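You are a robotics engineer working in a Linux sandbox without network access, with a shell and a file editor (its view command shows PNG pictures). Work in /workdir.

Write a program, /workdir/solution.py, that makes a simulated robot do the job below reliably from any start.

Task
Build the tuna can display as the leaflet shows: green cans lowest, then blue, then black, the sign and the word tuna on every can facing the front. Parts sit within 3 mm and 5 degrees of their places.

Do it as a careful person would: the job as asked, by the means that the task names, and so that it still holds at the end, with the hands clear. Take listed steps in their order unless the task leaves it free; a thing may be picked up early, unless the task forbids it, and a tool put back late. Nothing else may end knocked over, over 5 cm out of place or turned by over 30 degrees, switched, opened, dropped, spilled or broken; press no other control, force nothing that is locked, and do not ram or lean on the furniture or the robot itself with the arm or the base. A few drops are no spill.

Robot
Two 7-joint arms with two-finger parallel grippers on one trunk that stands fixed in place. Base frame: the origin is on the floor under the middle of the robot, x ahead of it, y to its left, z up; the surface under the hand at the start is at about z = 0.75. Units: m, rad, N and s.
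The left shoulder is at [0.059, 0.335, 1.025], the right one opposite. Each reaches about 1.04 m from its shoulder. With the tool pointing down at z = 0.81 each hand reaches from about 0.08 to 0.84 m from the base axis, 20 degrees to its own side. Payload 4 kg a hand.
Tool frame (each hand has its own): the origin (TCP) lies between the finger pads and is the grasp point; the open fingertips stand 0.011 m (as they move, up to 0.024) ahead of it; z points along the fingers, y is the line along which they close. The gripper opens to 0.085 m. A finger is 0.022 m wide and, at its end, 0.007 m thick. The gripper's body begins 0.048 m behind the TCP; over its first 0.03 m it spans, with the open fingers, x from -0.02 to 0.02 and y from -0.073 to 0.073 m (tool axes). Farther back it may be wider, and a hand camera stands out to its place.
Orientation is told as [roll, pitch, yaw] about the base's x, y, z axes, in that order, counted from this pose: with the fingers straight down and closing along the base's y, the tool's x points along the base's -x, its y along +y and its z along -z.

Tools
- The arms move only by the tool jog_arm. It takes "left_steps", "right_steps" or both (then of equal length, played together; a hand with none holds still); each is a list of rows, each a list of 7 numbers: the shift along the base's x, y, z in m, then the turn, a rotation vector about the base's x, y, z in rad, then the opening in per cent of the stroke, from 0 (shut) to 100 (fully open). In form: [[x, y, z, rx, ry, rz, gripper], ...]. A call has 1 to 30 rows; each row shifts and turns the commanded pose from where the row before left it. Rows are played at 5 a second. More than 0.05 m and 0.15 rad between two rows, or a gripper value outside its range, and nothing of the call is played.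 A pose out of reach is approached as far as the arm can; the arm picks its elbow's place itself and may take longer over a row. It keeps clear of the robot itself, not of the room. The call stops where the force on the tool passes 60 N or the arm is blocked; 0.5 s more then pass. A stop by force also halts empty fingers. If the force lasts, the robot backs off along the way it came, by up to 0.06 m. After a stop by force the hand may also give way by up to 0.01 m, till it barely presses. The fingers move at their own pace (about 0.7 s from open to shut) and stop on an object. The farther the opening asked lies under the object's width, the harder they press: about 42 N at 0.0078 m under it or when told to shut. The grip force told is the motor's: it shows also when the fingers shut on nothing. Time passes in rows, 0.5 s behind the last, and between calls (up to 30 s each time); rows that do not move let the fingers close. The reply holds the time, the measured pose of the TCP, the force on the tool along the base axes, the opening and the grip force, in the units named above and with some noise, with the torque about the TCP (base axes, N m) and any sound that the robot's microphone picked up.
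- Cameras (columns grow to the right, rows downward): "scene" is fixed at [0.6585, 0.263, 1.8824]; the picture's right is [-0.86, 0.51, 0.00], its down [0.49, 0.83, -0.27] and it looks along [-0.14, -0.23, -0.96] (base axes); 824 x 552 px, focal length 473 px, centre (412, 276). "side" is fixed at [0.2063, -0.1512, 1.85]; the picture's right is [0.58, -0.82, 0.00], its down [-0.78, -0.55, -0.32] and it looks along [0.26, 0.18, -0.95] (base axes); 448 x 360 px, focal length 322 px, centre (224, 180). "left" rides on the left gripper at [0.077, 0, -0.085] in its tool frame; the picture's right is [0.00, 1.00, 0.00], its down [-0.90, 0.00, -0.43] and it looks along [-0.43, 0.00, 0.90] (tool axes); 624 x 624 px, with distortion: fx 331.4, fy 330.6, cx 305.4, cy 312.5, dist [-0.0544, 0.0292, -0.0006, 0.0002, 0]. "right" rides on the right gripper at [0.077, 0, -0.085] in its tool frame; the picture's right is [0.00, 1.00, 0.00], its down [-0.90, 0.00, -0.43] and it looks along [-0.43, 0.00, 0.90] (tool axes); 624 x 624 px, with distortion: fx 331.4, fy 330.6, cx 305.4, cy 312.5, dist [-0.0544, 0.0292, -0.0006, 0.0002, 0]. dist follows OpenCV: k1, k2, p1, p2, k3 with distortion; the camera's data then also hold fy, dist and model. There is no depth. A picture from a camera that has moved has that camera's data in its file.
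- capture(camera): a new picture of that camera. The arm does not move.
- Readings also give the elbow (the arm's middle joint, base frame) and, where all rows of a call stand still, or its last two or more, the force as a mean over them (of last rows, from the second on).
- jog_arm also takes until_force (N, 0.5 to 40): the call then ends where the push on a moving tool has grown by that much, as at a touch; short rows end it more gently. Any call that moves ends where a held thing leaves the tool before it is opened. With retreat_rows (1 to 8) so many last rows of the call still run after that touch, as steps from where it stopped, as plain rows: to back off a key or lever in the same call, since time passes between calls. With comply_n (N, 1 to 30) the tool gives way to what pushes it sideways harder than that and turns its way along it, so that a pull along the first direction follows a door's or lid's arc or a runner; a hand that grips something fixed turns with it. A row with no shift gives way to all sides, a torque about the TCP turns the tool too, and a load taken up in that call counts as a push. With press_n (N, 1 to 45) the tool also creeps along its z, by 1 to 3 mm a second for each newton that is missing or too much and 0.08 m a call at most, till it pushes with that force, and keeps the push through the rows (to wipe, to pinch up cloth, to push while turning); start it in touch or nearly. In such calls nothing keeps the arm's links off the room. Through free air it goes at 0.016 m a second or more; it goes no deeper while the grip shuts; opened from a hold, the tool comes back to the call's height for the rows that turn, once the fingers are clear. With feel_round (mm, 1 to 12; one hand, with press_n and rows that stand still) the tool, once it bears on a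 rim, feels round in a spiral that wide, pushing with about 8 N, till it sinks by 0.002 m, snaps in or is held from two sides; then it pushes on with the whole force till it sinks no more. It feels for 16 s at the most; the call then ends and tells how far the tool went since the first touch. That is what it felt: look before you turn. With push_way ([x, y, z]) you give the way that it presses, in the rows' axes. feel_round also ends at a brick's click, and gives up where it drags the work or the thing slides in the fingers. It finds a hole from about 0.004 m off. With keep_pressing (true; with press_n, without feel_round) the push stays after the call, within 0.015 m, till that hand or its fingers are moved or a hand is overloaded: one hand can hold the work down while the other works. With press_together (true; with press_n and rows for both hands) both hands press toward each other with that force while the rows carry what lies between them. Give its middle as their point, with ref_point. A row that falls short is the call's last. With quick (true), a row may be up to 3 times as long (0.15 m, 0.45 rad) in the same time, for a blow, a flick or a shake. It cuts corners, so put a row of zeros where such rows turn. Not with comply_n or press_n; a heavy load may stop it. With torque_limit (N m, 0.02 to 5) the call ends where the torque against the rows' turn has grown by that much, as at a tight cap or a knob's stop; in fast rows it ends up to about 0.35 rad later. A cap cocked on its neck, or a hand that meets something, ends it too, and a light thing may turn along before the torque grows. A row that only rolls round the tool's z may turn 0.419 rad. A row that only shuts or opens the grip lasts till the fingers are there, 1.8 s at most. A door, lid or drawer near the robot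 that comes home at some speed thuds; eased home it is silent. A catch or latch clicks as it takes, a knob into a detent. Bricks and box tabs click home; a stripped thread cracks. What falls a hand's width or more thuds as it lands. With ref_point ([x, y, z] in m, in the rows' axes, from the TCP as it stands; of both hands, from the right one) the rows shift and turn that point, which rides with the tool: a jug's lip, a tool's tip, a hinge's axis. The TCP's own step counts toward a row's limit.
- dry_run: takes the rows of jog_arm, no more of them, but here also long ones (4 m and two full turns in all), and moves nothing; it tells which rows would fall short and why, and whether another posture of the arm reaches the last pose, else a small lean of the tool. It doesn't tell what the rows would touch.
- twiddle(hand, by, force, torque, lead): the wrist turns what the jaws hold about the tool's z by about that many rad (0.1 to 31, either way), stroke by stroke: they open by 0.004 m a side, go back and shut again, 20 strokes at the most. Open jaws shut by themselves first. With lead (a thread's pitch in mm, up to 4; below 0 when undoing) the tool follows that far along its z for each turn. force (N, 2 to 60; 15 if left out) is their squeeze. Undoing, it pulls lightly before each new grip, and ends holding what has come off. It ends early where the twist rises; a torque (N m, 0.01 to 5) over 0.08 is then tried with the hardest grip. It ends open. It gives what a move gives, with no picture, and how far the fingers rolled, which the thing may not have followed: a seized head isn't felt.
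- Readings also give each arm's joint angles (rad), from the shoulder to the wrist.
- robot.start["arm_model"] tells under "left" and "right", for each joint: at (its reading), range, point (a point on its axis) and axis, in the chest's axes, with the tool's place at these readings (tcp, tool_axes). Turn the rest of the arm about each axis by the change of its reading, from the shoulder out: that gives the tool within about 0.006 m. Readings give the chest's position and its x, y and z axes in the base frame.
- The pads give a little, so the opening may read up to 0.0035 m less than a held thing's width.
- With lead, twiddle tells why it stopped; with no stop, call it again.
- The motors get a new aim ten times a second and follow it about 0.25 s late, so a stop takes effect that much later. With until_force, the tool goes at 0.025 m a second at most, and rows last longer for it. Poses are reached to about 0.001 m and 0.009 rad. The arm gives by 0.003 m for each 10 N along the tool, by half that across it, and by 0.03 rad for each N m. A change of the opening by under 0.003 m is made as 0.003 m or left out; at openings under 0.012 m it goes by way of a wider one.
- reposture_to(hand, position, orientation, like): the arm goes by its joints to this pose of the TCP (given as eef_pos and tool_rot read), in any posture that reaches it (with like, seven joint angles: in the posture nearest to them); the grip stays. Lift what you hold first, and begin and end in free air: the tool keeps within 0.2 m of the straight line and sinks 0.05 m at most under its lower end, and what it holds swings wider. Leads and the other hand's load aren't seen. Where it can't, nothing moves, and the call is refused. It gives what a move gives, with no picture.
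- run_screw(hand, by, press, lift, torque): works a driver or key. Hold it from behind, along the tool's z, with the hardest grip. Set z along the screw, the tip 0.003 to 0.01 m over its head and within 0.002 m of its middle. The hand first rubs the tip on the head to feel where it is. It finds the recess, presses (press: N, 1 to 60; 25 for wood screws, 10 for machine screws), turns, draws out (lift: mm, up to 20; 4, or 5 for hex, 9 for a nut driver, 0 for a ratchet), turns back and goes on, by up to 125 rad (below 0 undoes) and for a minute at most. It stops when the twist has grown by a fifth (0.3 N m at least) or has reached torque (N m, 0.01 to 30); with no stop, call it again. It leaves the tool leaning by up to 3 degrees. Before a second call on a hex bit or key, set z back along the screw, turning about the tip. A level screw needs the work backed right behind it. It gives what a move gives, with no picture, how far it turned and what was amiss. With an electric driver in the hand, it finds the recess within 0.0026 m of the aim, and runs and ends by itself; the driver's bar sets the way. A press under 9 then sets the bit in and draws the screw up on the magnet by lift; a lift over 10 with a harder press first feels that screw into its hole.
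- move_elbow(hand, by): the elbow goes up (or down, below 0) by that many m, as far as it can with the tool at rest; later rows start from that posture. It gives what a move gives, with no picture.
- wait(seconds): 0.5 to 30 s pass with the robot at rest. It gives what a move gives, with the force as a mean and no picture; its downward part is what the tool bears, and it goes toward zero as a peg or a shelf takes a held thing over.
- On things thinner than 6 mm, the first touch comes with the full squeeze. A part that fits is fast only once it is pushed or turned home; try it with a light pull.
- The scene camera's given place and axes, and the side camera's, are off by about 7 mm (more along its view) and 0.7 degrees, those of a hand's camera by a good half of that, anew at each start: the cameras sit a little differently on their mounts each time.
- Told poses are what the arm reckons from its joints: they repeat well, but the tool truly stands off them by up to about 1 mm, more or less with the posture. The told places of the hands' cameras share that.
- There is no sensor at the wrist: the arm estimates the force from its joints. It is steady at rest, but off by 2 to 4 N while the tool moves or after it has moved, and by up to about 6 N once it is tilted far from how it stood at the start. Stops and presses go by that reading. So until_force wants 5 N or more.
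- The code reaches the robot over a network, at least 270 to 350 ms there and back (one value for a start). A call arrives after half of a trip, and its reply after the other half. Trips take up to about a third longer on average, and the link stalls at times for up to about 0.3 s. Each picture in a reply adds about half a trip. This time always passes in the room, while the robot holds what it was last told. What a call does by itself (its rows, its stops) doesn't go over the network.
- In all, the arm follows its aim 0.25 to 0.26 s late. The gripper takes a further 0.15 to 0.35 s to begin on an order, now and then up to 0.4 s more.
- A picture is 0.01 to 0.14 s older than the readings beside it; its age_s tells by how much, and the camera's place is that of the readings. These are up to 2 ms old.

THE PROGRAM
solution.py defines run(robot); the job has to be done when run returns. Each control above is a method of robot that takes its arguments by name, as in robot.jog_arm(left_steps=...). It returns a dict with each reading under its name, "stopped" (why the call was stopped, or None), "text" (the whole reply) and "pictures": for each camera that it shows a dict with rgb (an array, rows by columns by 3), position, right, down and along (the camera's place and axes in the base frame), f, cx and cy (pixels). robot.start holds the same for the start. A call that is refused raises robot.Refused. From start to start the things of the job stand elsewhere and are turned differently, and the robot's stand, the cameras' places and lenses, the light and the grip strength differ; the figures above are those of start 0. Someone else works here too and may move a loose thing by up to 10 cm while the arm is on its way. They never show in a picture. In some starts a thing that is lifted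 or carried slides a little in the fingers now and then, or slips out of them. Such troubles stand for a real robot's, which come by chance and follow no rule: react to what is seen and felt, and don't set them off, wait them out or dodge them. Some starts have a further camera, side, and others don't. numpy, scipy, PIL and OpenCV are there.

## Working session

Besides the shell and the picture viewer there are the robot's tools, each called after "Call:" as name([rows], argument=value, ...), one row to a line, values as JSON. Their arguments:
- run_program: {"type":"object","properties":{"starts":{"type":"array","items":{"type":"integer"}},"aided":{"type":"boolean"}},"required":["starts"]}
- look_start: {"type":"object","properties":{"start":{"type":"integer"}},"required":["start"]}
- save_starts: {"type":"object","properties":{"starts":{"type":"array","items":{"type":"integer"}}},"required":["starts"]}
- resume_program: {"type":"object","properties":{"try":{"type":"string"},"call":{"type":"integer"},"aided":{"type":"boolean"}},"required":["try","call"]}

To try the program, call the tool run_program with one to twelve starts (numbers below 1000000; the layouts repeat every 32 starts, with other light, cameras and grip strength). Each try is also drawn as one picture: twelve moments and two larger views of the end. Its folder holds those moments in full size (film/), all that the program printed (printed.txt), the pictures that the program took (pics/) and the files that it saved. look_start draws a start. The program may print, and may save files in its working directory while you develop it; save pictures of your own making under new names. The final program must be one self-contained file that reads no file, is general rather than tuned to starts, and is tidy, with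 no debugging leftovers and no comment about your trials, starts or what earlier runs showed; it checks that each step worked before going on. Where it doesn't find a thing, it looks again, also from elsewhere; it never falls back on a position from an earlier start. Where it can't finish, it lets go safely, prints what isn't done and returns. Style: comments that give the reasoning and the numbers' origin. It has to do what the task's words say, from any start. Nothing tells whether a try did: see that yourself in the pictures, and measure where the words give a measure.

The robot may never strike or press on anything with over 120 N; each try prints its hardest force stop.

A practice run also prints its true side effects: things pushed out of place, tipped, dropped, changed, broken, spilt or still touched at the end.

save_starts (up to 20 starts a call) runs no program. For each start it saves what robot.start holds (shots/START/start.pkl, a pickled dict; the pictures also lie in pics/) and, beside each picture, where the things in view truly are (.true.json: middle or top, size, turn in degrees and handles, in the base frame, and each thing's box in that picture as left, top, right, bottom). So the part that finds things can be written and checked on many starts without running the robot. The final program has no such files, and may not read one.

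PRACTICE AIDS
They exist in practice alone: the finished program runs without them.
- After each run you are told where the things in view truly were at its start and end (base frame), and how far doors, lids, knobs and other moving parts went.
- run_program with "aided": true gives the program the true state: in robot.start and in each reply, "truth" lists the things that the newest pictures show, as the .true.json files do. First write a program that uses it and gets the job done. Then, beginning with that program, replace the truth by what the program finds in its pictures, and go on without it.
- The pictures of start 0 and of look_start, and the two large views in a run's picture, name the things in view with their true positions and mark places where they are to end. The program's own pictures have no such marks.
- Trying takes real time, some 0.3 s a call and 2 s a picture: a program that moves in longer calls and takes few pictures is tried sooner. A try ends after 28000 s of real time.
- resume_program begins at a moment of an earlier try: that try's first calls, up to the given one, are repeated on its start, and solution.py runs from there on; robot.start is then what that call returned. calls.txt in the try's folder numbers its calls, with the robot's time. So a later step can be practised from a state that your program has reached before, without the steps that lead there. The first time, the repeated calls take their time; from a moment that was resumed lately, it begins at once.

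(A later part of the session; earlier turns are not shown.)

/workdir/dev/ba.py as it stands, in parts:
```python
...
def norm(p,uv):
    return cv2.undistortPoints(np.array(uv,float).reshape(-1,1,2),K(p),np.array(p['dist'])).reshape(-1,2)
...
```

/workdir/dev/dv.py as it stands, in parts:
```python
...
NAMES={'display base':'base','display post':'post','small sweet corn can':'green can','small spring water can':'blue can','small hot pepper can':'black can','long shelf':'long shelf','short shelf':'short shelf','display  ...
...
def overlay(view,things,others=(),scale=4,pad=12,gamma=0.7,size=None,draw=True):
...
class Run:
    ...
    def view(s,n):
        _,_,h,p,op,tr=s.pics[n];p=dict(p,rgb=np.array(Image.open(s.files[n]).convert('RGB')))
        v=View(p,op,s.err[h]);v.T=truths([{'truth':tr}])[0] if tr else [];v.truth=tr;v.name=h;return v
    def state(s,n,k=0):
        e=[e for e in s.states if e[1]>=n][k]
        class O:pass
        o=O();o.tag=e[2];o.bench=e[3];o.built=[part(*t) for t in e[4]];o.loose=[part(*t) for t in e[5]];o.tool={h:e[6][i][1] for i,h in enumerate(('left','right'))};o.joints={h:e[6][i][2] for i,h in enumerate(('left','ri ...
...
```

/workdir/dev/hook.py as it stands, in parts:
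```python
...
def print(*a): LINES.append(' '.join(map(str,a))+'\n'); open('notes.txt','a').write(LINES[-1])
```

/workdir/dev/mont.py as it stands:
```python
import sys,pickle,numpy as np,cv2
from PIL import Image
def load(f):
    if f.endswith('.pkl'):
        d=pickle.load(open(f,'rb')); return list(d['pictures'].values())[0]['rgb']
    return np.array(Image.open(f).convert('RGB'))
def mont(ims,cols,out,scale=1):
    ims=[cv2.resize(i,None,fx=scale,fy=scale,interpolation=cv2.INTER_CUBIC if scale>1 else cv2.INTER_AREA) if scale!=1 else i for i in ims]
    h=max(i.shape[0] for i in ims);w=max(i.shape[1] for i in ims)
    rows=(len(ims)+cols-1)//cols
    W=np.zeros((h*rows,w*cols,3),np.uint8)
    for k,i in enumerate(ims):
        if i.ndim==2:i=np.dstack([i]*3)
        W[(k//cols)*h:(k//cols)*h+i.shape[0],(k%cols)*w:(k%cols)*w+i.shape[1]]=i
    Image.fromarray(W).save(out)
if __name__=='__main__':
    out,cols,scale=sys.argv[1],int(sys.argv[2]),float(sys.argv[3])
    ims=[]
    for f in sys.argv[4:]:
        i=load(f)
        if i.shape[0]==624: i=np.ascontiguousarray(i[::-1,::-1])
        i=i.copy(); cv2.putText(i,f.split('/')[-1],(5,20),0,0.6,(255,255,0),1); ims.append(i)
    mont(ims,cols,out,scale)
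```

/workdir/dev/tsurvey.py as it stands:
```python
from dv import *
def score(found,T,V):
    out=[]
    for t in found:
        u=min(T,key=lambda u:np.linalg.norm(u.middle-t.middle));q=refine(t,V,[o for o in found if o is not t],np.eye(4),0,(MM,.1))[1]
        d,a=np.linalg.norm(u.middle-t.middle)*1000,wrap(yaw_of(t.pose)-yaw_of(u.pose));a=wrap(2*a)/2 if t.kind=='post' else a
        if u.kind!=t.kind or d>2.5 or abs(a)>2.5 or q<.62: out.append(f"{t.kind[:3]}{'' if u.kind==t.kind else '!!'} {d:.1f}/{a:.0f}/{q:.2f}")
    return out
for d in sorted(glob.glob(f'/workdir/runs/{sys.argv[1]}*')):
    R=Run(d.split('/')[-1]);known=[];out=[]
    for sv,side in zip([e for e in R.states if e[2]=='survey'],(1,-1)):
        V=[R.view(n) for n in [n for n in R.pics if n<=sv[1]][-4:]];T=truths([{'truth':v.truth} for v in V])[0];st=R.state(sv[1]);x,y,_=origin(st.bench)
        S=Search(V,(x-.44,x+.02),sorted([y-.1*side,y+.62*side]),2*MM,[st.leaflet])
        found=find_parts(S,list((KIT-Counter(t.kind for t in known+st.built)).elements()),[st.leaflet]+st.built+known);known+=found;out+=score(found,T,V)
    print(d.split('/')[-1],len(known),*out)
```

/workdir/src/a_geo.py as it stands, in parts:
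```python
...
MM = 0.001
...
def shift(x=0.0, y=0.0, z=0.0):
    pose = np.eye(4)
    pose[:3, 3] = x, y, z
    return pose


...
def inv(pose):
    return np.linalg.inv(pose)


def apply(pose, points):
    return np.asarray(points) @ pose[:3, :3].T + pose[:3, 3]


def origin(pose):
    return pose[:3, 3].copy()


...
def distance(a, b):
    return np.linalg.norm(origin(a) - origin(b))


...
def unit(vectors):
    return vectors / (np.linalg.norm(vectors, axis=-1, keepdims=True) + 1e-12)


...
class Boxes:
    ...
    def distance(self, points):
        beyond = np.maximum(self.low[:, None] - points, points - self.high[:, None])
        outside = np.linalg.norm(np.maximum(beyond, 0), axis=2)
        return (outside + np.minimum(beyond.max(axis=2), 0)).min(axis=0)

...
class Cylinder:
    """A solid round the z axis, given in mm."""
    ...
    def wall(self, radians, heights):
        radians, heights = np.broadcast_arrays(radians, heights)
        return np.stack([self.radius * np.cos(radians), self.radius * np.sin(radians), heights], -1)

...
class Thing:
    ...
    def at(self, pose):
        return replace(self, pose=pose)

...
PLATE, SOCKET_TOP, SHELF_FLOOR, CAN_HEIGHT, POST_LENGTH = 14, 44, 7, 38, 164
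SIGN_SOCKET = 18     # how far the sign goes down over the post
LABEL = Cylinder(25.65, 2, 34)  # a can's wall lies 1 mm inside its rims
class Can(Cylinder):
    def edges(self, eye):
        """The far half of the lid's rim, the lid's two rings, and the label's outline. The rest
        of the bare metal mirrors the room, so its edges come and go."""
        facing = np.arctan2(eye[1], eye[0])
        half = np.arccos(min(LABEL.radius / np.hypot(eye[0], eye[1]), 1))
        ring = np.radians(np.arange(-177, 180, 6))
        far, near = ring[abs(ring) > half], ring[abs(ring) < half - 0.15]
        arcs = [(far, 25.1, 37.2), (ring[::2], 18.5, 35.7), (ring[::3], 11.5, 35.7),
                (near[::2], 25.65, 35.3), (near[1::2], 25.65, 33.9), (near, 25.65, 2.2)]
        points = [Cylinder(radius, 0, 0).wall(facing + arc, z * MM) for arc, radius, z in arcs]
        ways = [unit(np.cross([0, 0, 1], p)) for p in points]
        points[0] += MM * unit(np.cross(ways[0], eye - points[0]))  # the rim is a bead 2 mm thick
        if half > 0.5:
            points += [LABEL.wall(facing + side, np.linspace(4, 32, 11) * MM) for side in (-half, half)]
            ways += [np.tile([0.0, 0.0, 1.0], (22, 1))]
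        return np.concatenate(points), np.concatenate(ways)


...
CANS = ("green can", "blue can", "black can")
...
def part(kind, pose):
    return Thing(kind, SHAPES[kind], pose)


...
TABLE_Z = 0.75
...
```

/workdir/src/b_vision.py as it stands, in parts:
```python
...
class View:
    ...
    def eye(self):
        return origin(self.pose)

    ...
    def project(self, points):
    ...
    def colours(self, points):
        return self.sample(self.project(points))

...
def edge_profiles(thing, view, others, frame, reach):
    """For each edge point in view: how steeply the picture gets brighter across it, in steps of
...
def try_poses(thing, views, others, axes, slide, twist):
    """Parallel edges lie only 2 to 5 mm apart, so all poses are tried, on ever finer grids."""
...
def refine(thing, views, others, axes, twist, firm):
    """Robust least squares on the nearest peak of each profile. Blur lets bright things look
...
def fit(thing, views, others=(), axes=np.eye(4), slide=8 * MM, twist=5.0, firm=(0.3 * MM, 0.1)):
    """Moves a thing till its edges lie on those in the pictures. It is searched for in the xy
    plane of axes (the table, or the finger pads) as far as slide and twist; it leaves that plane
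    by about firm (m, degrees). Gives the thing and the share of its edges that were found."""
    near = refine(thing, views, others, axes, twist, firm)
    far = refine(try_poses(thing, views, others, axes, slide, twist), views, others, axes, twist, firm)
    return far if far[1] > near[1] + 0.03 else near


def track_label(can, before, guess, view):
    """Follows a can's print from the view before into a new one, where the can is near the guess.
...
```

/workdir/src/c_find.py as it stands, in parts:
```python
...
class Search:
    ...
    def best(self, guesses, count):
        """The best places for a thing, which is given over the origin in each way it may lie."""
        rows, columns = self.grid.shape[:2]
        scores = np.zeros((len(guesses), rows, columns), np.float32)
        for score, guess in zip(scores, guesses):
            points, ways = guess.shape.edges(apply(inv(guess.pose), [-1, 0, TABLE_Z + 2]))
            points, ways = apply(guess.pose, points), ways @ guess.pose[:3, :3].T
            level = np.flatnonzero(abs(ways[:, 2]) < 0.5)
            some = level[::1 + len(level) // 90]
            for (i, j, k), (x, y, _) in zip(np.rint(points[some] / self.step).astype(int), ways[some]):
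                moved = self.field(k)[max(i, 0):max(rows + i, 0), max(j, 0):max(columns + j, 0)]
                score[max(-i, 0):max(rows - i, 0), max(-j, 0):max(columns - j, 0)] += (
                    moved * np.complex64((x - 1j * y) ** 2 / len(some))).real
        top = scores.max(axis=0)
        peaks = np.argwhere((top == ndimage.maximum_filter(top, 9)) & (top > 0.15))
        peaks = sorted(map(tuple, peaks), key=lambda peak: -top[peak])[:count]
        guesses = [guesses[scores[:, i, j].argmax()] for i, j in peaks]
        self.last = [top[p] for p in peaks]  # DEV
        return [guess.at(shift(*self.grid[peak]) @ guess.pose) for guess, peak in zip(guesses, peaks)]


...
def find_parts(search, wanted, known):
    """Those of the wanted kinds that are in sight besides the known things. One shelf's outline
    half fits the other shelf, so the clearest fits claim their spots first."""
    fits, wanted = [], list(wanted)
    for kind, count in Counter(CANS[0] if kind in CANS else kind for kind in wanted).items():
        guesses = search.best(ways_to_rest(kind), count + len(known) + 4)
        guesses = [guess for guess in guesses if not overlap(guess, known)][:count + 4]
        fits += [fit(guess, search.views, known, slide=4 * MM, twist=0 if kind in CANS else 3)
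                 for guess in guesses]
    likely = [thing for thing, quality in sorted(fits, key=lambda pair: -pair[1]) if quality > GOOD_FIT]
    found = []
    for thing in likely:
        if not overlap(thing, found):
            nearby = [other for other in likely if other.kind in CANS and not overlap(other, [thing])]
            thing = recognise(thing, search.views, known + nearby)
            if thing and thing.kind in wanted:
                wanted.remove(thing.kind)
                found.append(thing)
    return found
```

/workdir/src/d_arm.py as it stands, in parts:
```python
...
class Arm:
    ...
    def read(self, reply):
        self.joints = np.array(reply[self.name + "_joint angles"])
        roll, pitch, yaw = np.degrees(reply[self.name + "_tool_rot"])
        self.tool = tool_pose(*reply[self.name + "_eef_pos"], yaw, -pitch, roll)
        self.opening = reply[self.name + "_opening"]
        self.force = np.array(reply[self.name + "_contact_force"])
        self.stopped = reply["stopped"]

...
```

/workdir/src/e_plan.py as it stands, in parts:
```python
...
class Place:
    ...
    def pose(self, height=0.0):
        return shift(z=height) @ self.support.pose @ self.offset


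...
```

```bash
cd /workdir/dev && cat >> dv.py <<'E'
def picks(prefix,kinds=CANS):
    """(name, call, views, fitted thing, others, true centre) for each pick"""
    for d in sorted(glob.glob(f'/workdir/runs/{prefix}*')):
        R=Run(d.split('/')[-1])
        for e in R.states:
            if e[2]=='pick' and e[7][0][0] in kinds:
                V=[R.view(n) for n in [n for n in R.pics if n<=e[1]][-3:]];t=part(*e[7][0]);st=R.state(e[1])
                oth=[o for o in st.loose+st.built if distance(o.pose,t.pose)>0.01]
                c=min((np.array(u['centre']) for u in V[-1].truth),key=lambda c:np.linalg.norm(c-t.middle))
                yield d.split('start')[-1]+V[0].name[0],e[1],V,t,oth,c
E
cat > t.py <<'E'
from dv import *
def tri(t,V):
    ray=unit(t.middle-V[-1].eye)
    for _ in range(2):
        f=track_label(t,V[-1],t,V[0])
        if f is None: return t
        face=apply(inv(t.pose),t.middle-unit(ray*[1,1,0])*0.02)
        a,b=V[0].project(apply(t.pose,face)),V[0].project(apply(f.pose,face))
        g=(V[0].project(apply(t.pose,face)+ray*MM)-a)/MM
        t=t.at(shift(*ray*((b-a)@g/(g@g)))@t.pose)
    return t
A=[];by={}
for s,n,V,t,oth,c in picks('012'):
    ray=unit(t.middle-V[-1].eye)
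    one=fit(t,V[-1:],oth,slide=MM,twist=0,firm=(3*MM,.1))[0]
    st=fit(t.at(shift(*c-t.middle)@t.pose),V,oth,slide=MM,twist=0,firm=(MM,.1))[0]
    e=[(x.middle-c)@ray*1000 for x in (t,st,one,tri(t,V))];A.append(e);by.setdefault(s,[]).append(e)
for s in by: print(s,*[np.round(x,1) for x in np.array(by[s]).T])
print(np.mean(A,0),np.std(A,0))
E
python3 t.py
```

```text
1l [-1.1  0.8  0.4 -0.2  0.3  0.3] [-0.6 -1.2  0.9  0.3  0.7  0. ] [-1.3  0.9  0.1 -0.2 -0.3 -0.1] [-2.3 -0.6 -0.1 -1.2 -0.1 -0.8]
1r [ 0.6 -1.7 -0.   0.8  0.4  0.9] [0.5 0.6 0.4 0.7 0.3 0.9] [ 0.9 -1.9  0.1  0.8  0.8  1. ] [ 0.1 -1.7 -0.3  0.1 -1.4  0.6]
2l [-1.2  0.5 -1.5  1.1] [-0.8  0.4 -1.2 -0.6] [-1.4  0.4 -1.6  1.1] [-2.2  0.2 -2.9  0.2]
2r [ 1.8 -0.4  1.1 -0.8  1.3] [1.5 1.8 0.5 0.9 1.1] [ 2.2 -0.7  1.8 -0.9  1.6] [ 1.2  0.5  0.4 -0.2 -0.6]
3l [-0.3 -0.7 -0.1 -0.3] [-0.2 -0.6 -0.  -0.2] [-0.5 -0.6 -0.6 -0.4] [-1.  -1.9 -0.1 -0.8]
3r [1.5 0.2 0.5 0.1 0.6] [1.4 0.2 0.3 0.1 0.5] [1.6 0.5 0.5 0.5 1. ] [ 0.6 -0.9 -0.1 -1.6 -0.3]
6l [-0.5  0.8  0.9  0.7  1.1  1.1] [-0.3  0.9  1.2  0.7  0.9  1.1] [-0.6  0.8  0.5  0.7  1.1  1. ] [-0.9  0.8  0.7 -0.1  1.   0.6]
6r [-0.3  0.3 -0.1  0.3  0.2 -0.4] [-0.3  0.3 -0.4  0.2  0.1 -0.4] [-0.2  0.4  0.3  0.5  0.2 -0.1] [-1.7 -0.7 -0.9 -1.3 -0.  -1.9]
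8l [ 0.7  0.7  0.2 -0.7] [0.7 0.7 0.6 0.3] [ 0.6  0.7  0.1 -1.1] [ 0.3  0.1 -0.8 -0.5]
8r [0.5 0.6 0.3 0.5 0.6] [0.5 0.2 0.2 0.2 0.5] [0.6 0.5 0.6 0.5 1. ] [-0.2 -0.1 -1.  -0.  -0.5]
[ 0.24  0.32  0.26 -0.48] [0.74 0.64 0.86 0.9 ]
```

```bash
cd /workdir/dev && cat > t.py <<'E'
from dv import *
ims=[]
for s,n,V,t,oth,c in picks('012_start[12]'):
    ray=unit(t.middle-V[-1].eye)
    a,qa=refine(t,V,oth,np.eye(4),0,(MM,.1))
    b,qb=refine(t.at(shift(*c-t.middle)@t.pose),V,oth,np.eye(4),0,(MM,.1))
    if abs((a.middle-b.middle)@ray)>1.2*MM:
        print(s,n,t.kind,'%.1f %.3f | %.1f %.3f'%((a.middle-c)@ray*1000,qa,(b.middle-c)@ray*1000,qb))
        if s=='1r': ims+=[overlay(V[-1],[x],oth,scale=3.2) for x in (a,b)]
mont(ims,2,'m.png',1)
E
python3 t.py
```

```text
1l 136 green can 0.8 0.744 | -1.2 0.733
1r 346 blue can -1.7 0.732 | 0.6 0.716
2r 294 blue can -0.4 0.759 | 1.8 0.749
```

View /workdir/dev/m.png

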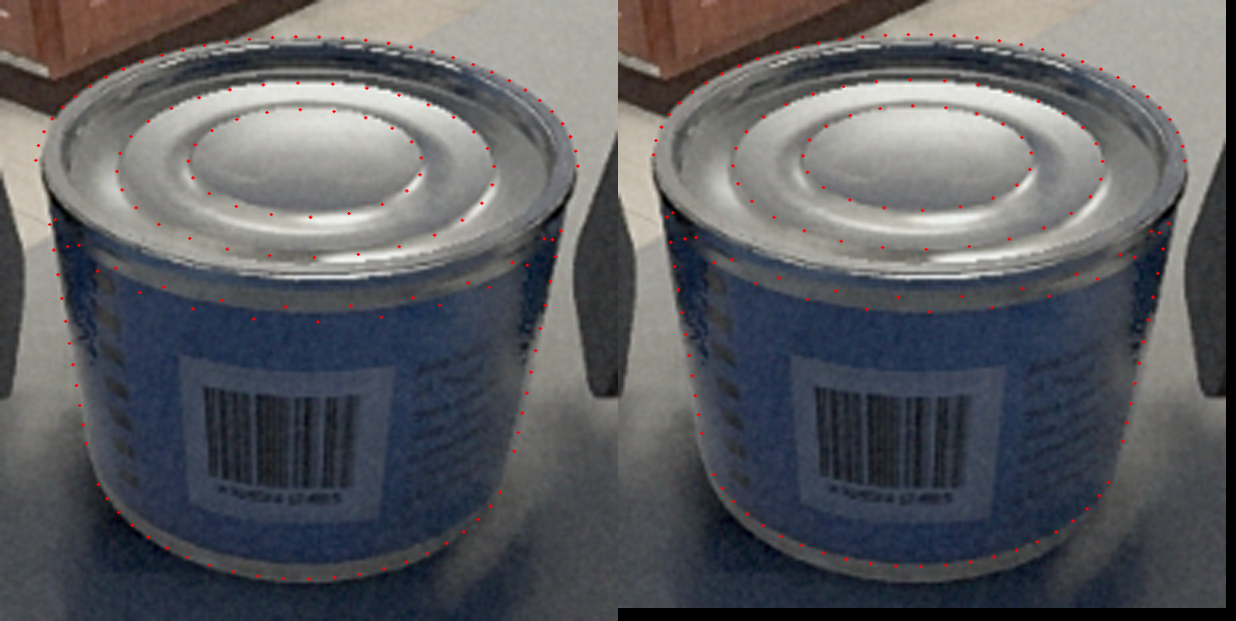

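```bash
cd /workdir/dev && cat > t.py <<'E'
from dv import *
import a_geo
P=list(picks('012'))
old=Can.edges
def mk(r,z,step=1):
    def edges(self,eye):
        p,w=old(self,eye)
        facing=np.arctan2(eye[1],eye[0]);half=np.arccos(min(LABEL.radius/np.hypot(eye[0],eye[1]),1));ring=np.radians(np.arange(-177,180,6));near=ring[abs(ring)<half-.15][::step]
        q=Cylinder(r,0,0).wall(facing+near,z*MM);v=unit(np.cross([0,0,1],q));n=unit(np.cross(v,eye-q));q=q+MM*n*np.sign(-n[:,2:])
        return np.r_[p,q],np.r_[w,v]
    return edges
# where is the foot's edge, by the good fits?
prof=[]
for s,n,V,t,oth,c in P:
    b,qb=refine(t.at(shift(*c-t.middle)@t.pose),V,oth,np.eye(4),0,(MM,.1))
    class F(Can):
        def edges(self,eye): k=len(old(self,eye)[0]);p,w=mk(25.1,0.8)(self,eye);return p[k:],w[k:]
    sl,sh=edge_profiles(Thing('x',F(26.5,0,38),b.pose),V[-1],oth,b.pose,6);prof.append(sl[5:-5].mean(0))
print(np.round(np.mean(prof,0)*100));print(np.round(np.std(prof,0)*100))
def ev(name):
    E=[];G=[]
    for s,n,V,t,oth,c in P:
        ray=unit(t.middle-V[-1].eye)
        F=[refine(t.at(shift(*ray*d*MM)@t.pose),V,oth,np.eye(4),0,(MM,.1)) for d in(-2.5,0,2.5)]+[refine(t.at(shift(*c-t.middle)@t.pose),V,oth,np.eye(4),0,(MM,.1))]
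        b,q=max(F,key=lambda f:f[1]);E.append((b.middle-c)@ray*1000);G+=[q-k for f,k in F if distance(f.pose,b.pose)>MM]
    print(name,'mean %.2f sd %.2f'%(np.mean(E),np.std(E)),np.sort(E)[[0,1,2,-2,-1]],'gaps',np.sort(G)[:6],len(G))
ev('old')
Can.edges=mk(25.1,.8);ev('foot')
E
python3 t.py
```

```text
[-2. -2. -2. -2. -3. -3. -3. -2. -1.  0.  2.  5.  6.  6.  5.  3.  1. -1. -2. -3. -5. -6. -6. -6. -4.]
[1. 1. 1. 1. 1. 1. 2. 2. 3. 4. 7. 9. 9. 8. 6. 4. 4. 4. 5. 6. 6. 7. 8. 8. 7.]
old mean -0.07 sd 0.80 [-1.84 -1.66 -1.6   1.17  1.5 ] gaps [0.   0.   0.   0.   0.01 0.01] 52
foot mean 0.28 sd 0.82 [-1.71 -1.66 -1.27  1.87  1.88] gaps [0.01 0.01 0.02 0.03 0.03 0.04] 36
```

```bash
cd /workdir/dev && cat > t.py <<'E'
from dv import *
P=list(picks('012'))
ims=[]
for s,n,V,t,oth,c in P:
    b,qb=refine(t.at(shift(*c-t.middle)@t.pose),V,oth,np.eye(4),0,(MM,.1));v=V[-1]
    eye=apply(inv(b.pose),v.eye);f=np.arctan2(eye[1],eye[0])
    g=LABEL.wall(f+np.radians(np.linspace(-65,65,24)),np.arange(42,-4,-.1)[:,None]*MM)
    im=v.colours(apply(b.pose,g));im=(255*(im/255)**.7).astype(np.uint8)
    for z in(2.2,33.9,35.3): im[int((42-z)*10),:3]=255,0,0
    ims.append(im)
Image.fromarray(np.concatenate(ims,1)).save('m.png')
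E
python3 t.py
```

```text
(no output)
```

View /workdir/dev/m.png

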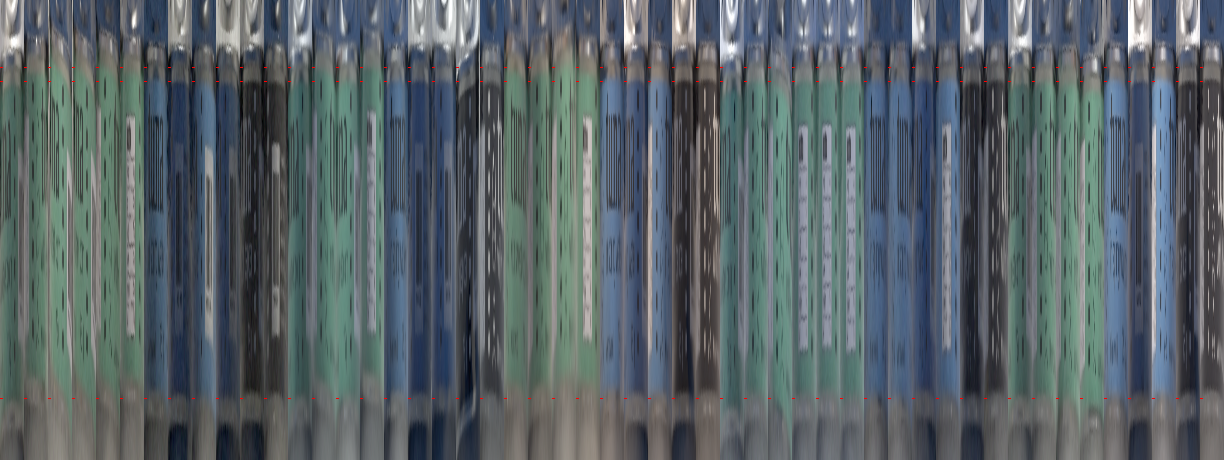

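```bash
cd /workdir/dev && python3 - <<'E'
p='/workdir/src/a_geo.py';s=open(p).read()
s=s.replace('''        """The far half of the lid's rim, the lid's two rings, and the label's outline. The rest
        of the bare metal mirrors the room, so its edges come and go."""''','''        """The can's outline, the lid's two rings and the label's ends. The rest of the bare metal
        mirrors the room, so its edges come and go."""''')
s=s.replace("arcs = [(far, 25.1, 37.2), (ring[::2]","arcs = [(far, 25.1, 37.2), (near, 25.1, 0.8), (ring[::2]")
s=s.replace('''        points[0] += MM * unit(np.cross(ways[0], eye - points[0]))  # the rim is a bead 2 mm thick
''','''        for rim, way in zip(points[:2], ways):  # the rims are beads 2 mm thick
            rim += MM * unit(np.cross(way, eye - rim))
''')
open(p,'w').write(s)
E
cat > t.py <<'E'
from dv import *
P=list(picks('012'));SUP={}
for d in sorted(glob.glob(f'/workdir/runs/012*')):
    R=Run(d.split('/')[-1]);k=None
    for e in R.states:
        if e[2]=='PLAN' or e[2]=='seat': k=None
        if e[2]=='pick': k=(d[-1],e[1])
        if e[2]=='support' and k:
            t=part(*e[7][0]);_,_,h,p,op,tr=R.pics[e[1]];raw=[u for u in tr if NAMES.get(u['name'])==t.kind]
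            if raw: SUP.setdefault(k,[]).append((t.middle-raw[0]['centre'])@unit(np.array(p['along'])*[1,1,0])*1000)
def ev(name,f):
    E=[];W=[]
    for s,n,V,t,oth,c in P:
        b=f(t,V,oth);a=(b.middle-c)@unit((t.middle-V[-1].eye)*[1,1,0])*1000;W.append(a)
        if (s[0],n) in SUP: E.append((a-np.mean(SUP[s[0],n]),CANS.index(t.kind)))
    E=np.array(E);print(name,'abs sd %.2f rel mean %.2f sd %.2f'%(np.std(W),E[:,0].mean(),E[:,0].std()),np.sort(E[:,0])[[0,1,2,-3,-2,-1]],np.array([E[E[:,1]==k,0].mean() for k in range(3)]))
ev('run',lambda t,V,o:t)
def ms(firm,ds,keep=3):
    def f(t,V,oth):
        ray=unit(t.middle-V[-1].eye);t=t.at(shift(z=TABLE_Z-t.pose[2,3])@t.pose);h=unit(ray*[1,1,0])
        return max((refine(t.at(shift(*h*d*MM+[0,0,z*MM])@t.pose),V[-keep:],oth,np.eye(4),0,(firm,.1)) for d,z in ds),key=lambda f:f[1])[0]
    return f
ev('one',ms(MM,[(0,0)]))
ev('h3',ms(MM,[(-2,0),(0,0),(2,0)]))
ev('h9',ms(MM,list(itertools.product((-2,0,2),(-1,0,1)))))
ev('h9 firm',ms(.3*MM,list(itertools.product((-2,0,2),(-1,0,1)))))
E
python3 t.py
```

```text
run abs sd 0.84 rel mean 0.17 sd 0.85 [-2.39 -2.25 -1.67  1.44  1.48  1.61] [0.35 0.01 0.07]
one abs sd 0.83 rel mean 0.28 sd 0.83 [-2.24 -2.2  -1.03  1.62  1.76  1.8 ] [0.38 0.11 0.31]
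h3 abs sd 0.80 rel mean 0.31 sd 0.79 [-2.87 -1.03 -0.53  1.62  1.76  1.8 ] [0.38 0.2  0.31]
h9 abs sd 0.78 rel mean 0.34 sd 0.66 [-1.03 -0.65 -0.53  1.57  1.76  1.8 ] [0.35 0.35 0.3 ]
h9 firm abs sd 0.81 rel mean 0.29 sd 0.68 [-1.   -0.92 -0.55  1.46  1.49  1.79] [0.37 0.24 0.21]
```

```bash
cd /workdir/dev && python3 - <<'E'
p='/workdir/src/b_vision.py';s=open(p).read()
s=s.replace('''    near = refine(thing, views, others, axes, twist, firm)
    far = refine(try_poses(thing, views, others, axes, slide, twist), views, others, axes, twist, firm)
    return far if far[1] > near[1] + 0.03 else near
''','''    levels = (0, -firm[0], firm[0]) if firm[0] >= MM else (0,)
    starts = [try_poses(thing.at(shift(*level * axes[:3, 2]) @ thing.pose), views, others, axes, slide, twist)
              for level in levels]
    near, *far = (refine(start, views, others, axes, twist, firm) for start in (thing, *starts))
    far = max(far, key=lambda found: found[1])
    return far if far[1] > near[1] + 0.01 + 5 * distance(far[0].pose, near[0].pose) else near
''')
open(p,'w').write(s)
p='/workdir/src/c_find.py';s=open(p).read()
s=s.replace('''            points, ways = guess.shape.edges(apply(inv(guess.pose), [-1, 0, TABLE_Z + 2]))
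''','''            eyes = apply(inv(guess.pose), [[-1, side, TABLE_Z + 2] for side in (-0.5, 0.5)])
            points, ways = map(np.concatenate, zip(*map(guess.shape.edges, eyes)))
''')
s=s.replace("count + len(known) + 4)","count + len(known) + 9)").replace("[:count + 4]","[:count + 9]")
open(p,'w').write(s)
s=open('t.py').read();s=s[:s.index("ev('run'")]+'''
ev('fit',lambda t,V,o:fit(t.at(shift(z=TABLE_Z-t.pose[2,3])@t.pose),V,o,slide=3*MM,twist=0,firm=(MM,.1))[0])
ev('fit',lambda t,V,o:fit(t,V,o,slide=3*MM,twist=0,firm=(MM,.1))[0])
'''
open('tpick.py','w').write(s)
E
python3 tpick.py & python3 tsurvey.py 012; wait; grep -h "review" ../runs/012*/notes.txt | python3 -c "
import sys,re,numpy as np
D={}
for l in sys.stdin:
    m=re.search(r'review (\S+) (.*?) err\[(.*?)\] (\S+)d.*\[(.*?)\]\[(.*?)\]',l)
    D.setdefault(m[2],[]).append([float(m[1]),(float(m[4])+90)%180-90,*map(float,m[5].split()),*map(float,m[6].split())])
np.set_printoptions(precision=2,suppress=True,linewidth=200)
for k,v in D.items(): print(k,np.min(v,0),np.max(v,0))
"
```

```text
fit abs sd 0.76 rel mean 0.36 sd 0.62 [-1.03 -0.53 -0.32  1.62  1.76  1.8 ] [0.38 0.37 0.31]
fit abs sd 0.76 rel mean 0.38 sd 0.65 [-0.96 -0.58 -0.53  1.55  1.78  1.79] [0.42 0.37 0.31]
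012_start1 13 lon 5.0/-1/0.69 sho 2.9/-0/0.73
012_start2 13 sig 2.8/0/0.78
012_start3 13
012_start4 13 lon 1.3/-0/0.61 gre 0.4/-0/0.61 sho 3.1/-0/0.70
012_start5 13
012_start6 13
012_start7 13 sho 2.7/0/0.70
012_start8 13
post [ 0.89 -0.1  -0.3  -0.6  -0.5  -0.1   0.   -0.  ] [0.97 1.7  2.5  0.8  0.1  0.   0.4  1.5 ]
green can [ 0.64 -0.4  -1.2  -1.3  -0.4  -0.5  -0.3   0.  ] [0.82 1.6  2.   1.1  0.9  0.3  1.1  2.  ]
long shelf [ 0.69 -0.4  -0.6  -1.4  -0.2  -0.1  -0.2  -0.5 ] [0.84 0.4  0.3  0.4  0.9  0.1  0.1  0.1 ]
blue can [ 0.77 -0.1  -1.2  -2.5  -0.2  -0.5   0.3  -1.  ] [0.82 1.5  1.9  1.2  0.7  0.4  0.6  1.  ]
short shelf [ 0.79 -0.4   0.   -0.5  -0.6  -0.2   0.   -0.4 ] [ 0.86 -0.1   0.6   0.7   0.1   0.1   0.3   0.4 ]
black can [ 0.77 -1.1  -0.6  -1.3  -0.1  -0.3   0.4  -1.  ] [0.87 1.1  0.8  1.2  0.4  0.2  0.9  2.  ]
sign [ 0.72 -0.3  -2.5  -0.   -1.7  -0.1  -1.1  -0.3 ] [ 0.95  0.2  -0.    1.2  -1.    0.1   0.2   0.4 ]
```

```bash
cd /workdir/runs && sed -i 's/^SIGN_SOCKET = 18 /SIGN_SOCKET = 20 /' ../src/a_geo.py; for s in 1 2 3 5 6 8; do echo "== $s"; grep -v RETRY 012_start$s/notes.txt | grep -E '^[^0-9]|pick\?|held\?|gone|no route|joints differ' | grep -v "^ *\(File\|~\|job\|try\|post =\|for \|views\|return\|raise\)" | sed 's/; the commanded.*//' | cut -c1-150; done
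```

```text
== 1
   STOP 165 stopped in row 4 (left hand): the held thing left the tool
the green can didn't come up (stopped in row 4 (left hand): the held thing left the tool
   STOP 169 stopped in row 1 (left hand): the held thing left the tool
218/216 t436 no route left [583.4 146.5 817.9][82.7 141.6 -12.7]
no free way for the green can
274/270 t555 joints differ [-0.60 0.88 -0.60 1.45 0.71 0.56 2.82] [-0.49 0.82 -0.37 1.46 0.38 0.49 3.05]
   SLID blue can [-0.2  0.1 -0.1] 3.3
   STOP 441 stopped in row 15 (right hand): the held thing left the tool
the right arm didn't arrive (stopped in row 15 (right hand): the held thing left the tool
457/457 t865 no route right [360.0 -330.0 1080.0][31.3 177.3 0.0]
   SLID sign [ -0.1   1.3 -10.4] 0.5
== 2
101/101 t208 no route right [360.0 -330.0 1080.0][31.3 177.3 0.0]
103/101 t221 joints differ [-1.32 0.39 -1.76 1.75 -2.76 -1.48 -0.41] [-1.48 0.11 -1.58 1.75 -3.03 -1.40 -0.04]
215/211 t459 joints differ [-0.72 0.86 -0.68 1.69 0.97 0.25 2.77] [-0.64 0.82 -0.54 1.69 0.63 0.18 3.05]
== 3
103/103 t221 no route right [360.0 -330.0 1080.0][31.3 177.3 0.0]
251/249 t490 no route left [360.0 330.0 1080.0][31.3 -177.3 -0.0]
252/249 t495 joints differ [-0.06 -0.02 -0.06 1.77 0.00 1.39 -2.10] [-0.44 -0.01 -0.42 1.76 -0.01 1.39 -2.08]
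372/367 t756 joints differ [-0.91 0.73 -0.78 1.78 0.74 0.60 2.83] [-0.76 0.64 -0.54 1.80 0.47 0.51 3.05]
402/399 t813 joints differ [-0.38 0.88 -0.46 1.39 0.62 0.50 2.81] [-0.27 0.84 -0.25 1.40 0.29 0.44 3.05]
   SLID short shelf [-2.6 -0.2  1.6] 0.7
   SLID sign [-0.   2.5 -2.8] 0.9
== 5
82/79 t191 joints differ [1.45 0.85 0.83 2.04 -0.48 -0.28 2.74] [1.34 0.79 0.65 2.04 -0.72 -0.38 3.05]
== 6
101/101 t210 no route right [360.0 -330.0 1080.0][31.3 177.3 0.0]
   STOP 190 stopped in row 10 (left hand): the held thing left the tool
the left arm didn't arrive (stopped in row 10 (left hand): the held thing left the tool
   STOP 220 stopped in row 4 (left hand): the held thing left the tool
the green can didn't come up (stopped in row 4 (left hand): the held thing left the tool
269/267 t590 joints differ [-0.12 0.73 -0.04 1.72 0.41 0.09 2.72] [-0.10 0.73 0.00 1.73 0.07 0.07 3.05]
   STOP 280 stopped in row 11 (left hand): the held thing left the tool
   EXTRA 280 {'heard': 'thud'}
the left arm didn't arrive (stopped in row 11 (left hand): the held thing left the tool
   STOP 355 stopped in row 4 (right hand): the held thing left the tool
the blue can didn't come up (stopped in row 4 (right hand): the held thing left the tool
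455/453 t929 joints differ [-0.26 0.79 -0.42 1.41 0.42 0.81 2.87] [-0.13 0.76 -0.18 1.42 0.17 0.77 3.05]
   SLID short shelf [-3.1  0.6 -1.7] 1.1
474/468 t966 joints differ [-0.48 0.61 -0.38 1.78 0.41 0.60 2.77] [-0.31 0.58 -0.13 1.80 0.14 0.57 3.01]
   SLID short shelf [-0.1  9.5  3.2] 0.7
   SLID short shelf [ -0.5 -10.9  -1.2] 1.2
   SLID short shelf [-0.1  0.5 -3.4] 3.4
== 8
101/101 t207 no route right [360.0 -330.0 1080.0][31.3 177.3 0.0]
   REFUSED reposture 0 [ 1.084 -0.093  1.009  1.796 -3.061 -1.393 -0.007]
212/211 t450 joints differ [-1.43 0.21 -1.65 1.75 0.21 1.41 2.54] [-1.36 0.02 -1.35 1.75 0.02 1.39 2.79]
336/334 t679 joints differ [-0.33 0.79 -0.41 1.57 0.60 0.39 2.79] [-0.23 0.76 -0.23 1.58 0.27 0.34 3.05]
   SLID sign [-0.2 -1.  -7.9] 0.4
```

```bash
cd /workdir/runs && sed -n '/PLAN short/,/review/p' 012_start6/notes.txt | grep -v " miss " | cut -c1-125; echo; sed -n '/PLAN sign/,/review/p' 012_start1/notes.txt | grep -v " miss "| cut -c1-125 | head -12; sed -n '/^19[0-9]\//,/^22[0-9]\//p' 012_start1/notes.txt | cut -c1-120 | head
```

```text
454/453 t925 PLAN short shelf right False 180.00 12.00
455/453 t929 joints differ [-0.26 0.79 -0.42 1.41 0.42 0.81 2.87] [-0.13 0.76 -0.18 1.42 0.17 0.77 3.05]
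463/463 t940 pick 0.82 short shelf err[-0.1 -0.1 0.2] 0.6d
464/463 t943 gripped 46.00 [-1.0 -0.6 0.2]
468/468 t951 held 0.86 short shelf err[-1.1 -2.5 -2.6] -0.2d tilt1 [-3.1 0.6 -1.7][0.2 1.1 -0.0]
   SLID short shelf [-3.1  0.6 -1.7] 1.1
473/468 t962 PLAN short shelf right True -90.00 12.00
474/468 t966 joints differ [-0.48 0.61 -0.38 1.78 0.41 0.60 2.77] [-0.31 0.58 -0.13 1.80 0.14 0.57 3.01]
482/482 t977 pick 0.78 short shelf err[-0.3 0.1 0.6] -0.1d
483/482 t980 gripped 59.20 [-0.9 -0.2 1.3]
487/487 t989 held 0.65 short shelf err[0.1 0.6 -0.3] 0.8d tilt1 [-0.6 -1.3 -0.0][0.2 -0.1 -0.1]
490/490 t993 held 0.73 short shelf err[-1.0 10.9 2.3] 0.5d tilt1 [-0.1 9.5 3.2][-0.5 -0.0 -0.4]
   SLID short shelf [-0.1  9.5  3.2] 0.7
493/493 t997 held 0.70 short shelf err[-0.5 10.9 2.4] 0.4d tilt1 [0.1 -0.2 -0.0][-0.1 0.0 -0.1]
494/493 t1000 post 0.49 post err[-2.6 1.6 -0.3] -0.3d tilt3 [-4.3 -0.4 0.4][0.7 -0.5 -0.0]
497/497 t1003 held 0.72 short shelf err[-0.8 11.4 2.5] 0.5d [0.1 0.2 0.3][0.0 0.0 -0.0]
500/500 t1008 held 0.72 short shelf err[-0.6 10.9 2.9] 0.5d [-0.2 0.2 -0.0][0.1 0.1 0.1]
501 stop stopped in row 7  [-0.6, -0.3, 0.0] 1.415
501/500 t1011 down True [-0.6 -0.3 0.0] [0.4 0.1 6.8]
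503/503 t1012 held 0.80 short shelf err[-0.4 0.5 -0.7] 0.1d tilt2 [-0.5 -10.9 -1.2][-1.2 -0.1 0.0]
   SLID short shelf [ -0.5 -10.9  -1.2] 1.2
503/503 t1012 seat [-5.5 -12.2 81.3][-1.1 -0.4 0.3]
   RETRY short shelf
506/506 t1016 held 0.80 short shelf err[0.0 0.3 -0.2] 0.1d tilt2 [-0.3 0.3 -0.3][0.0 -0.1 -0.0]
509/509 t1020 held 0.84 short shelf err[-0.2 -0.0 -0.2] 0.2d tilt2 [-0.1 0.5 -3.4][3.4 0.1 0.1]
   SLID short shelf [-0.1  0.5 -3.4] 3.4
512/512 t1024 held 0.83 short shelf err[-0.0 0.8 -0.6] 0.2d tilt2 [-0.0 0.1 0.1][0.0 0.0 -0.0]
513/512 t1027 post 0.95 post err[-1.1 0.9 -0.2] -0.2d tilt1 [-1.7 0.5 0.4][0.6 -0.8 0.0]
516/516 t1031 held 0.82 short shelf err[-0.3 0.5 -0.1] -0.3d tilt3 [-0.1 0.1 0.3][0.0 0.0 0.1]
519/519 t1035 held 0.80 short shelf err[0.0 0.3 -0.3] -0.3d [0.2 0.3 0.4][0.1 -0.0 0.0]
522/519 t1044 down False [-0.9 0.5 1.7] [0.5 0.8 1.6]
524/524 t1045 held 0.81 short shelf err[-0.2 0.6 -0.4] -0.0d [-0.1 0.5 0.4][-0.1 -0.1 0.1]
524/524 t1045 seat [0.4 1.2 0.4][-0.1 0.0 0.2]
532/532 t1058 support 0.90 base err[-1.5 -0.3 -0.4] -0.3d [-0.0 0.0 0.3][-0.1 -0.0 -0.0]
532/532 t1058 review 0.82 short shelf err[-0.2 0.0 0.0] -0.1d [0.4 0.3 -0.2][-0.1 0.2 0.1]

683/682 t1271 PLAN sign right True 90.00 15.00
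692/692 t1288 pick 0.88 sign err[-0.1 0.5 -0.5] 179.7d
693/692 t1291 gripped 24.00 [0.3 1.6 2.9]
698/698 t1308 held 0.91 sign err[0.1 -0.8 -1.0] 179.7d tilt1 [-0.1 1.3 -10.4][0.5 -0.0 -0.0]
   SLID sign [ -0.1   1.3 -10.4] 0.5
701/701 t1313 held 0.90 sign err[-0.4 0.1 -1.2] 179.6d tilt1 [-0.1 0.3 0.0][0.0 0.0 0.0]
704/704 t1317 held 0.88 sign err[-0.3 -0.4 -1.1] 179.6d tilt1 [-0.3 -0.1 0.0][-0.0 0.1 0.0]
705/704 t1320 post 0.95 post err[-0.6 -0.8 -1.4] -0.3d tilt2 [-0.7 -0.8 -0.6][-0.6 -1.6 0.0]
708/708 t1323 held 0.92 sign err[0.1 -0.6 -1.3] 179.6d [-0.0 0.3 -0.1][-0.1 0.0 -0.0]
711/711 t1327 held 0.89 sign err[0.1 0.0 -1.2] -179.9d [0.1 0.2 0.2][-0.0 0.0 -0.0]
714/714 t1331 held 0.89 sign err[-0.4 -0.8 -1.1] 179.6d [-0.4 0.0 0.2][-0.1 -0.0 -0.0]
717/717 t1335 held 0.90 sign err[-0.3 -0.5 -0.9] 179.6d [-0.4 -0.0 -0.0][-0.0 -0.0 0.1]
192/192 t384 pick 0.75 green can err[-0.0 -2.1 0.6] -1.0d
193/192 t387 gripped 52.80 [0.8 0.9 0.5]
197/197 t397 held 9 green can err[-1.0 -1.3 -0.1] -0.7d tilt1 [-0.0 -0.5 -0.5][0.1 -0.1 0.0]
197/197 t397 support 0.91 base err[-0.4 -1.1 0.1] -0.5d [0.2 -0.8 1.0][-0.1 -0.0 0.0]
197/197 t397 miss [-0.7 0.8 15.0][0.3 -0.4 -0.3]
200/200 t401 held 9 green can err[-0.4 -1.3 -0.1] -0.2d [-0.2 -0.7 -0.1][0.1 0.0 0.1]
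200/200 t401 support 0.87 base err[-0.4 -1.3 0.2] -0.5d [0.0 -0.3 1.1][-0.2 -0.1 -0.0]
200/200 t401 miss [-0.2 -0.2 -0.2][0.0 0.4 0.3]
201/200 t404 down False [0.2 -0.2 1.0] [0.4 -0.5 1.6]
203/203 t405 held 9 green can err[-1.0 -1.3 0.1] -0.6d [-0.3 -0.4 -0.7][0.0 0.1 0.2]
```

```bash
cd /workdir/dev && cat > tslip.py <<'E'
from dv import *
import re
for d in sorted(glob.glob(f'/workdir/runs/{sys.argv[1]}*')):
    if not os.path.exists(d+'/log.pkl'): continue
    R=Run(d.split('/')[-1]);L=open(d+'/notes.txt').read();last=-9
    for m in re.finditer(r'STOP (\d+) stopped in row (\d+).*left the tool',L):
        n=int(m[1])
        if n-last<6: continue
        last=n;pk=[e for e in R.states if e[2]=='pick' and e[1]<n][-1];t=part(*pk[7][0]);k=min(k for k in R.pics if k>n);v=R.view(k)
        tt=re.findall(r'^(\d+)/\d+ t(\d+)',L,re.M);out=''
        known=[o for o in R.state(pk[1]).loose+R.state(pk[1]).built if distance(o.pose,t.pose)>.01]
        for j in [j for j in R.pics if j>n][:6]:
            U=[u for u in R.pics[j][5] or [] if NAMES.get(u['name'])==t.kind and min(np.linalg.norm(o.middle-u['centre']) for o in known)>.01]
            if U: out=f"{U[0]['centre']} tilt {U[0]['tilt']}"
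        print(d.split('/')[-1],n,'pic',k,t.kind,'calls after pick',n-pk[1],'row',m[2],'from',np.round(t.middle*1000),'tool',np.round(origin(v.tool)*1000),'->',out)
E
python3 tslip.py 012; sed -n '/^206\//,/^22[0-9]\//p' ../runs/012_start1/notes.txt | cut -c1-120 | head -8
```

```text
012_start1 165 pic 168 green can calls after pick 2 row 4 from [583. 397. 769.] tool [581. 396. 836.] -> [0.577, 0.411, 0.769] tilt 0
012_start1 441 pic 444 blue can calls after pick 3 row 15 from [ 584. -361.  768.] tool [ 585. -116.  953.] -> [0.582, -0.157, 0.769] tilt 0
012_start6 190 pic 193 green can calls after pick 3 row 10 from [526. 277. 768.] tool [517.  68. 834.] -> [0.52, 0.151, 0.769] tilt 0
012_start6 220 pic 223 green can calls after pick 2 row 4 from [519. 150. 768.] tool [521. 151. 834.] -> [0.52, 0.15, 0.769] tilt 0
012_start6 280 pic 283 long shelf calls after pick 3 row 11 from [744. 402. 754.] tool [708. 288. 973.] -> [0.717, 0.324, 0.755] tilt 0
012_start6 355 pic 358 blue can calls after pick 2 row 4 from [ 531. -245.  769.] tool [ 528. -244.  836.] -> [0.527, -0.25, 0.769] tilt 0
```

```bash
cd /workdir && grep -l dry_run runs/*/calls.txt dev/*.py; grep -h -i -A2 "dry\|fall short" runs/00[2-5]*/printed.txt | head -12 | cut -c1-400; sed -n 90,96p runs/012_start5/calls.txt | cut -c1-200; grep -n -i -B2 -A6 dry dev/explib.py dev/exp3.py | head -30
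```

```text
runs/003_start0/calls.txt
{'stopped': None, 'text': 'right hand would fall short: row 1, 2 (row 1: joint 4 at its end (1 is at the shoulder); short by 0.204 m and 0.0 rad; no clear posture reaches the last pose from here)', 'right hand would fall short': 'row 1, 2 (row 1: joint 4 at its end (1 is at the shoulder); short by 0.204 m and 0.0 rad; no clear posture reaches the last pose from here)', 'truth': [{'name': 'display 
right t 55.4 to [ 0.45 -0.08  0.95] err [-1.1  0.  -0.8] [-0.11 -0.4  -0.  ] None [0.979, 0.487, 0.611, 1.62, 2.843, -1.124, -0.295] el [0.1768, -0.167, 1.395] F [1.6, 0.9, -0.2] op 0.0852
left t 57.9 to [0.42 0.12 1.1 ] err [-0.7  0.2 -0.1] [0.24 0.02 0.41] None [-0.691, -0.419, -1.182, 2.037, 0.054, 0.588, 2.506] el [-0.0819, 0.2249, 1.407] F [-0.2, 0.8, -0.2] op 0.0852
90 202.9 s jog_arm
91 204.3 s wait
92 204.6 s capture
93 206.6 s jog_arm
94 208.8 s jog_arm
95 211.3 s jog_arm
```

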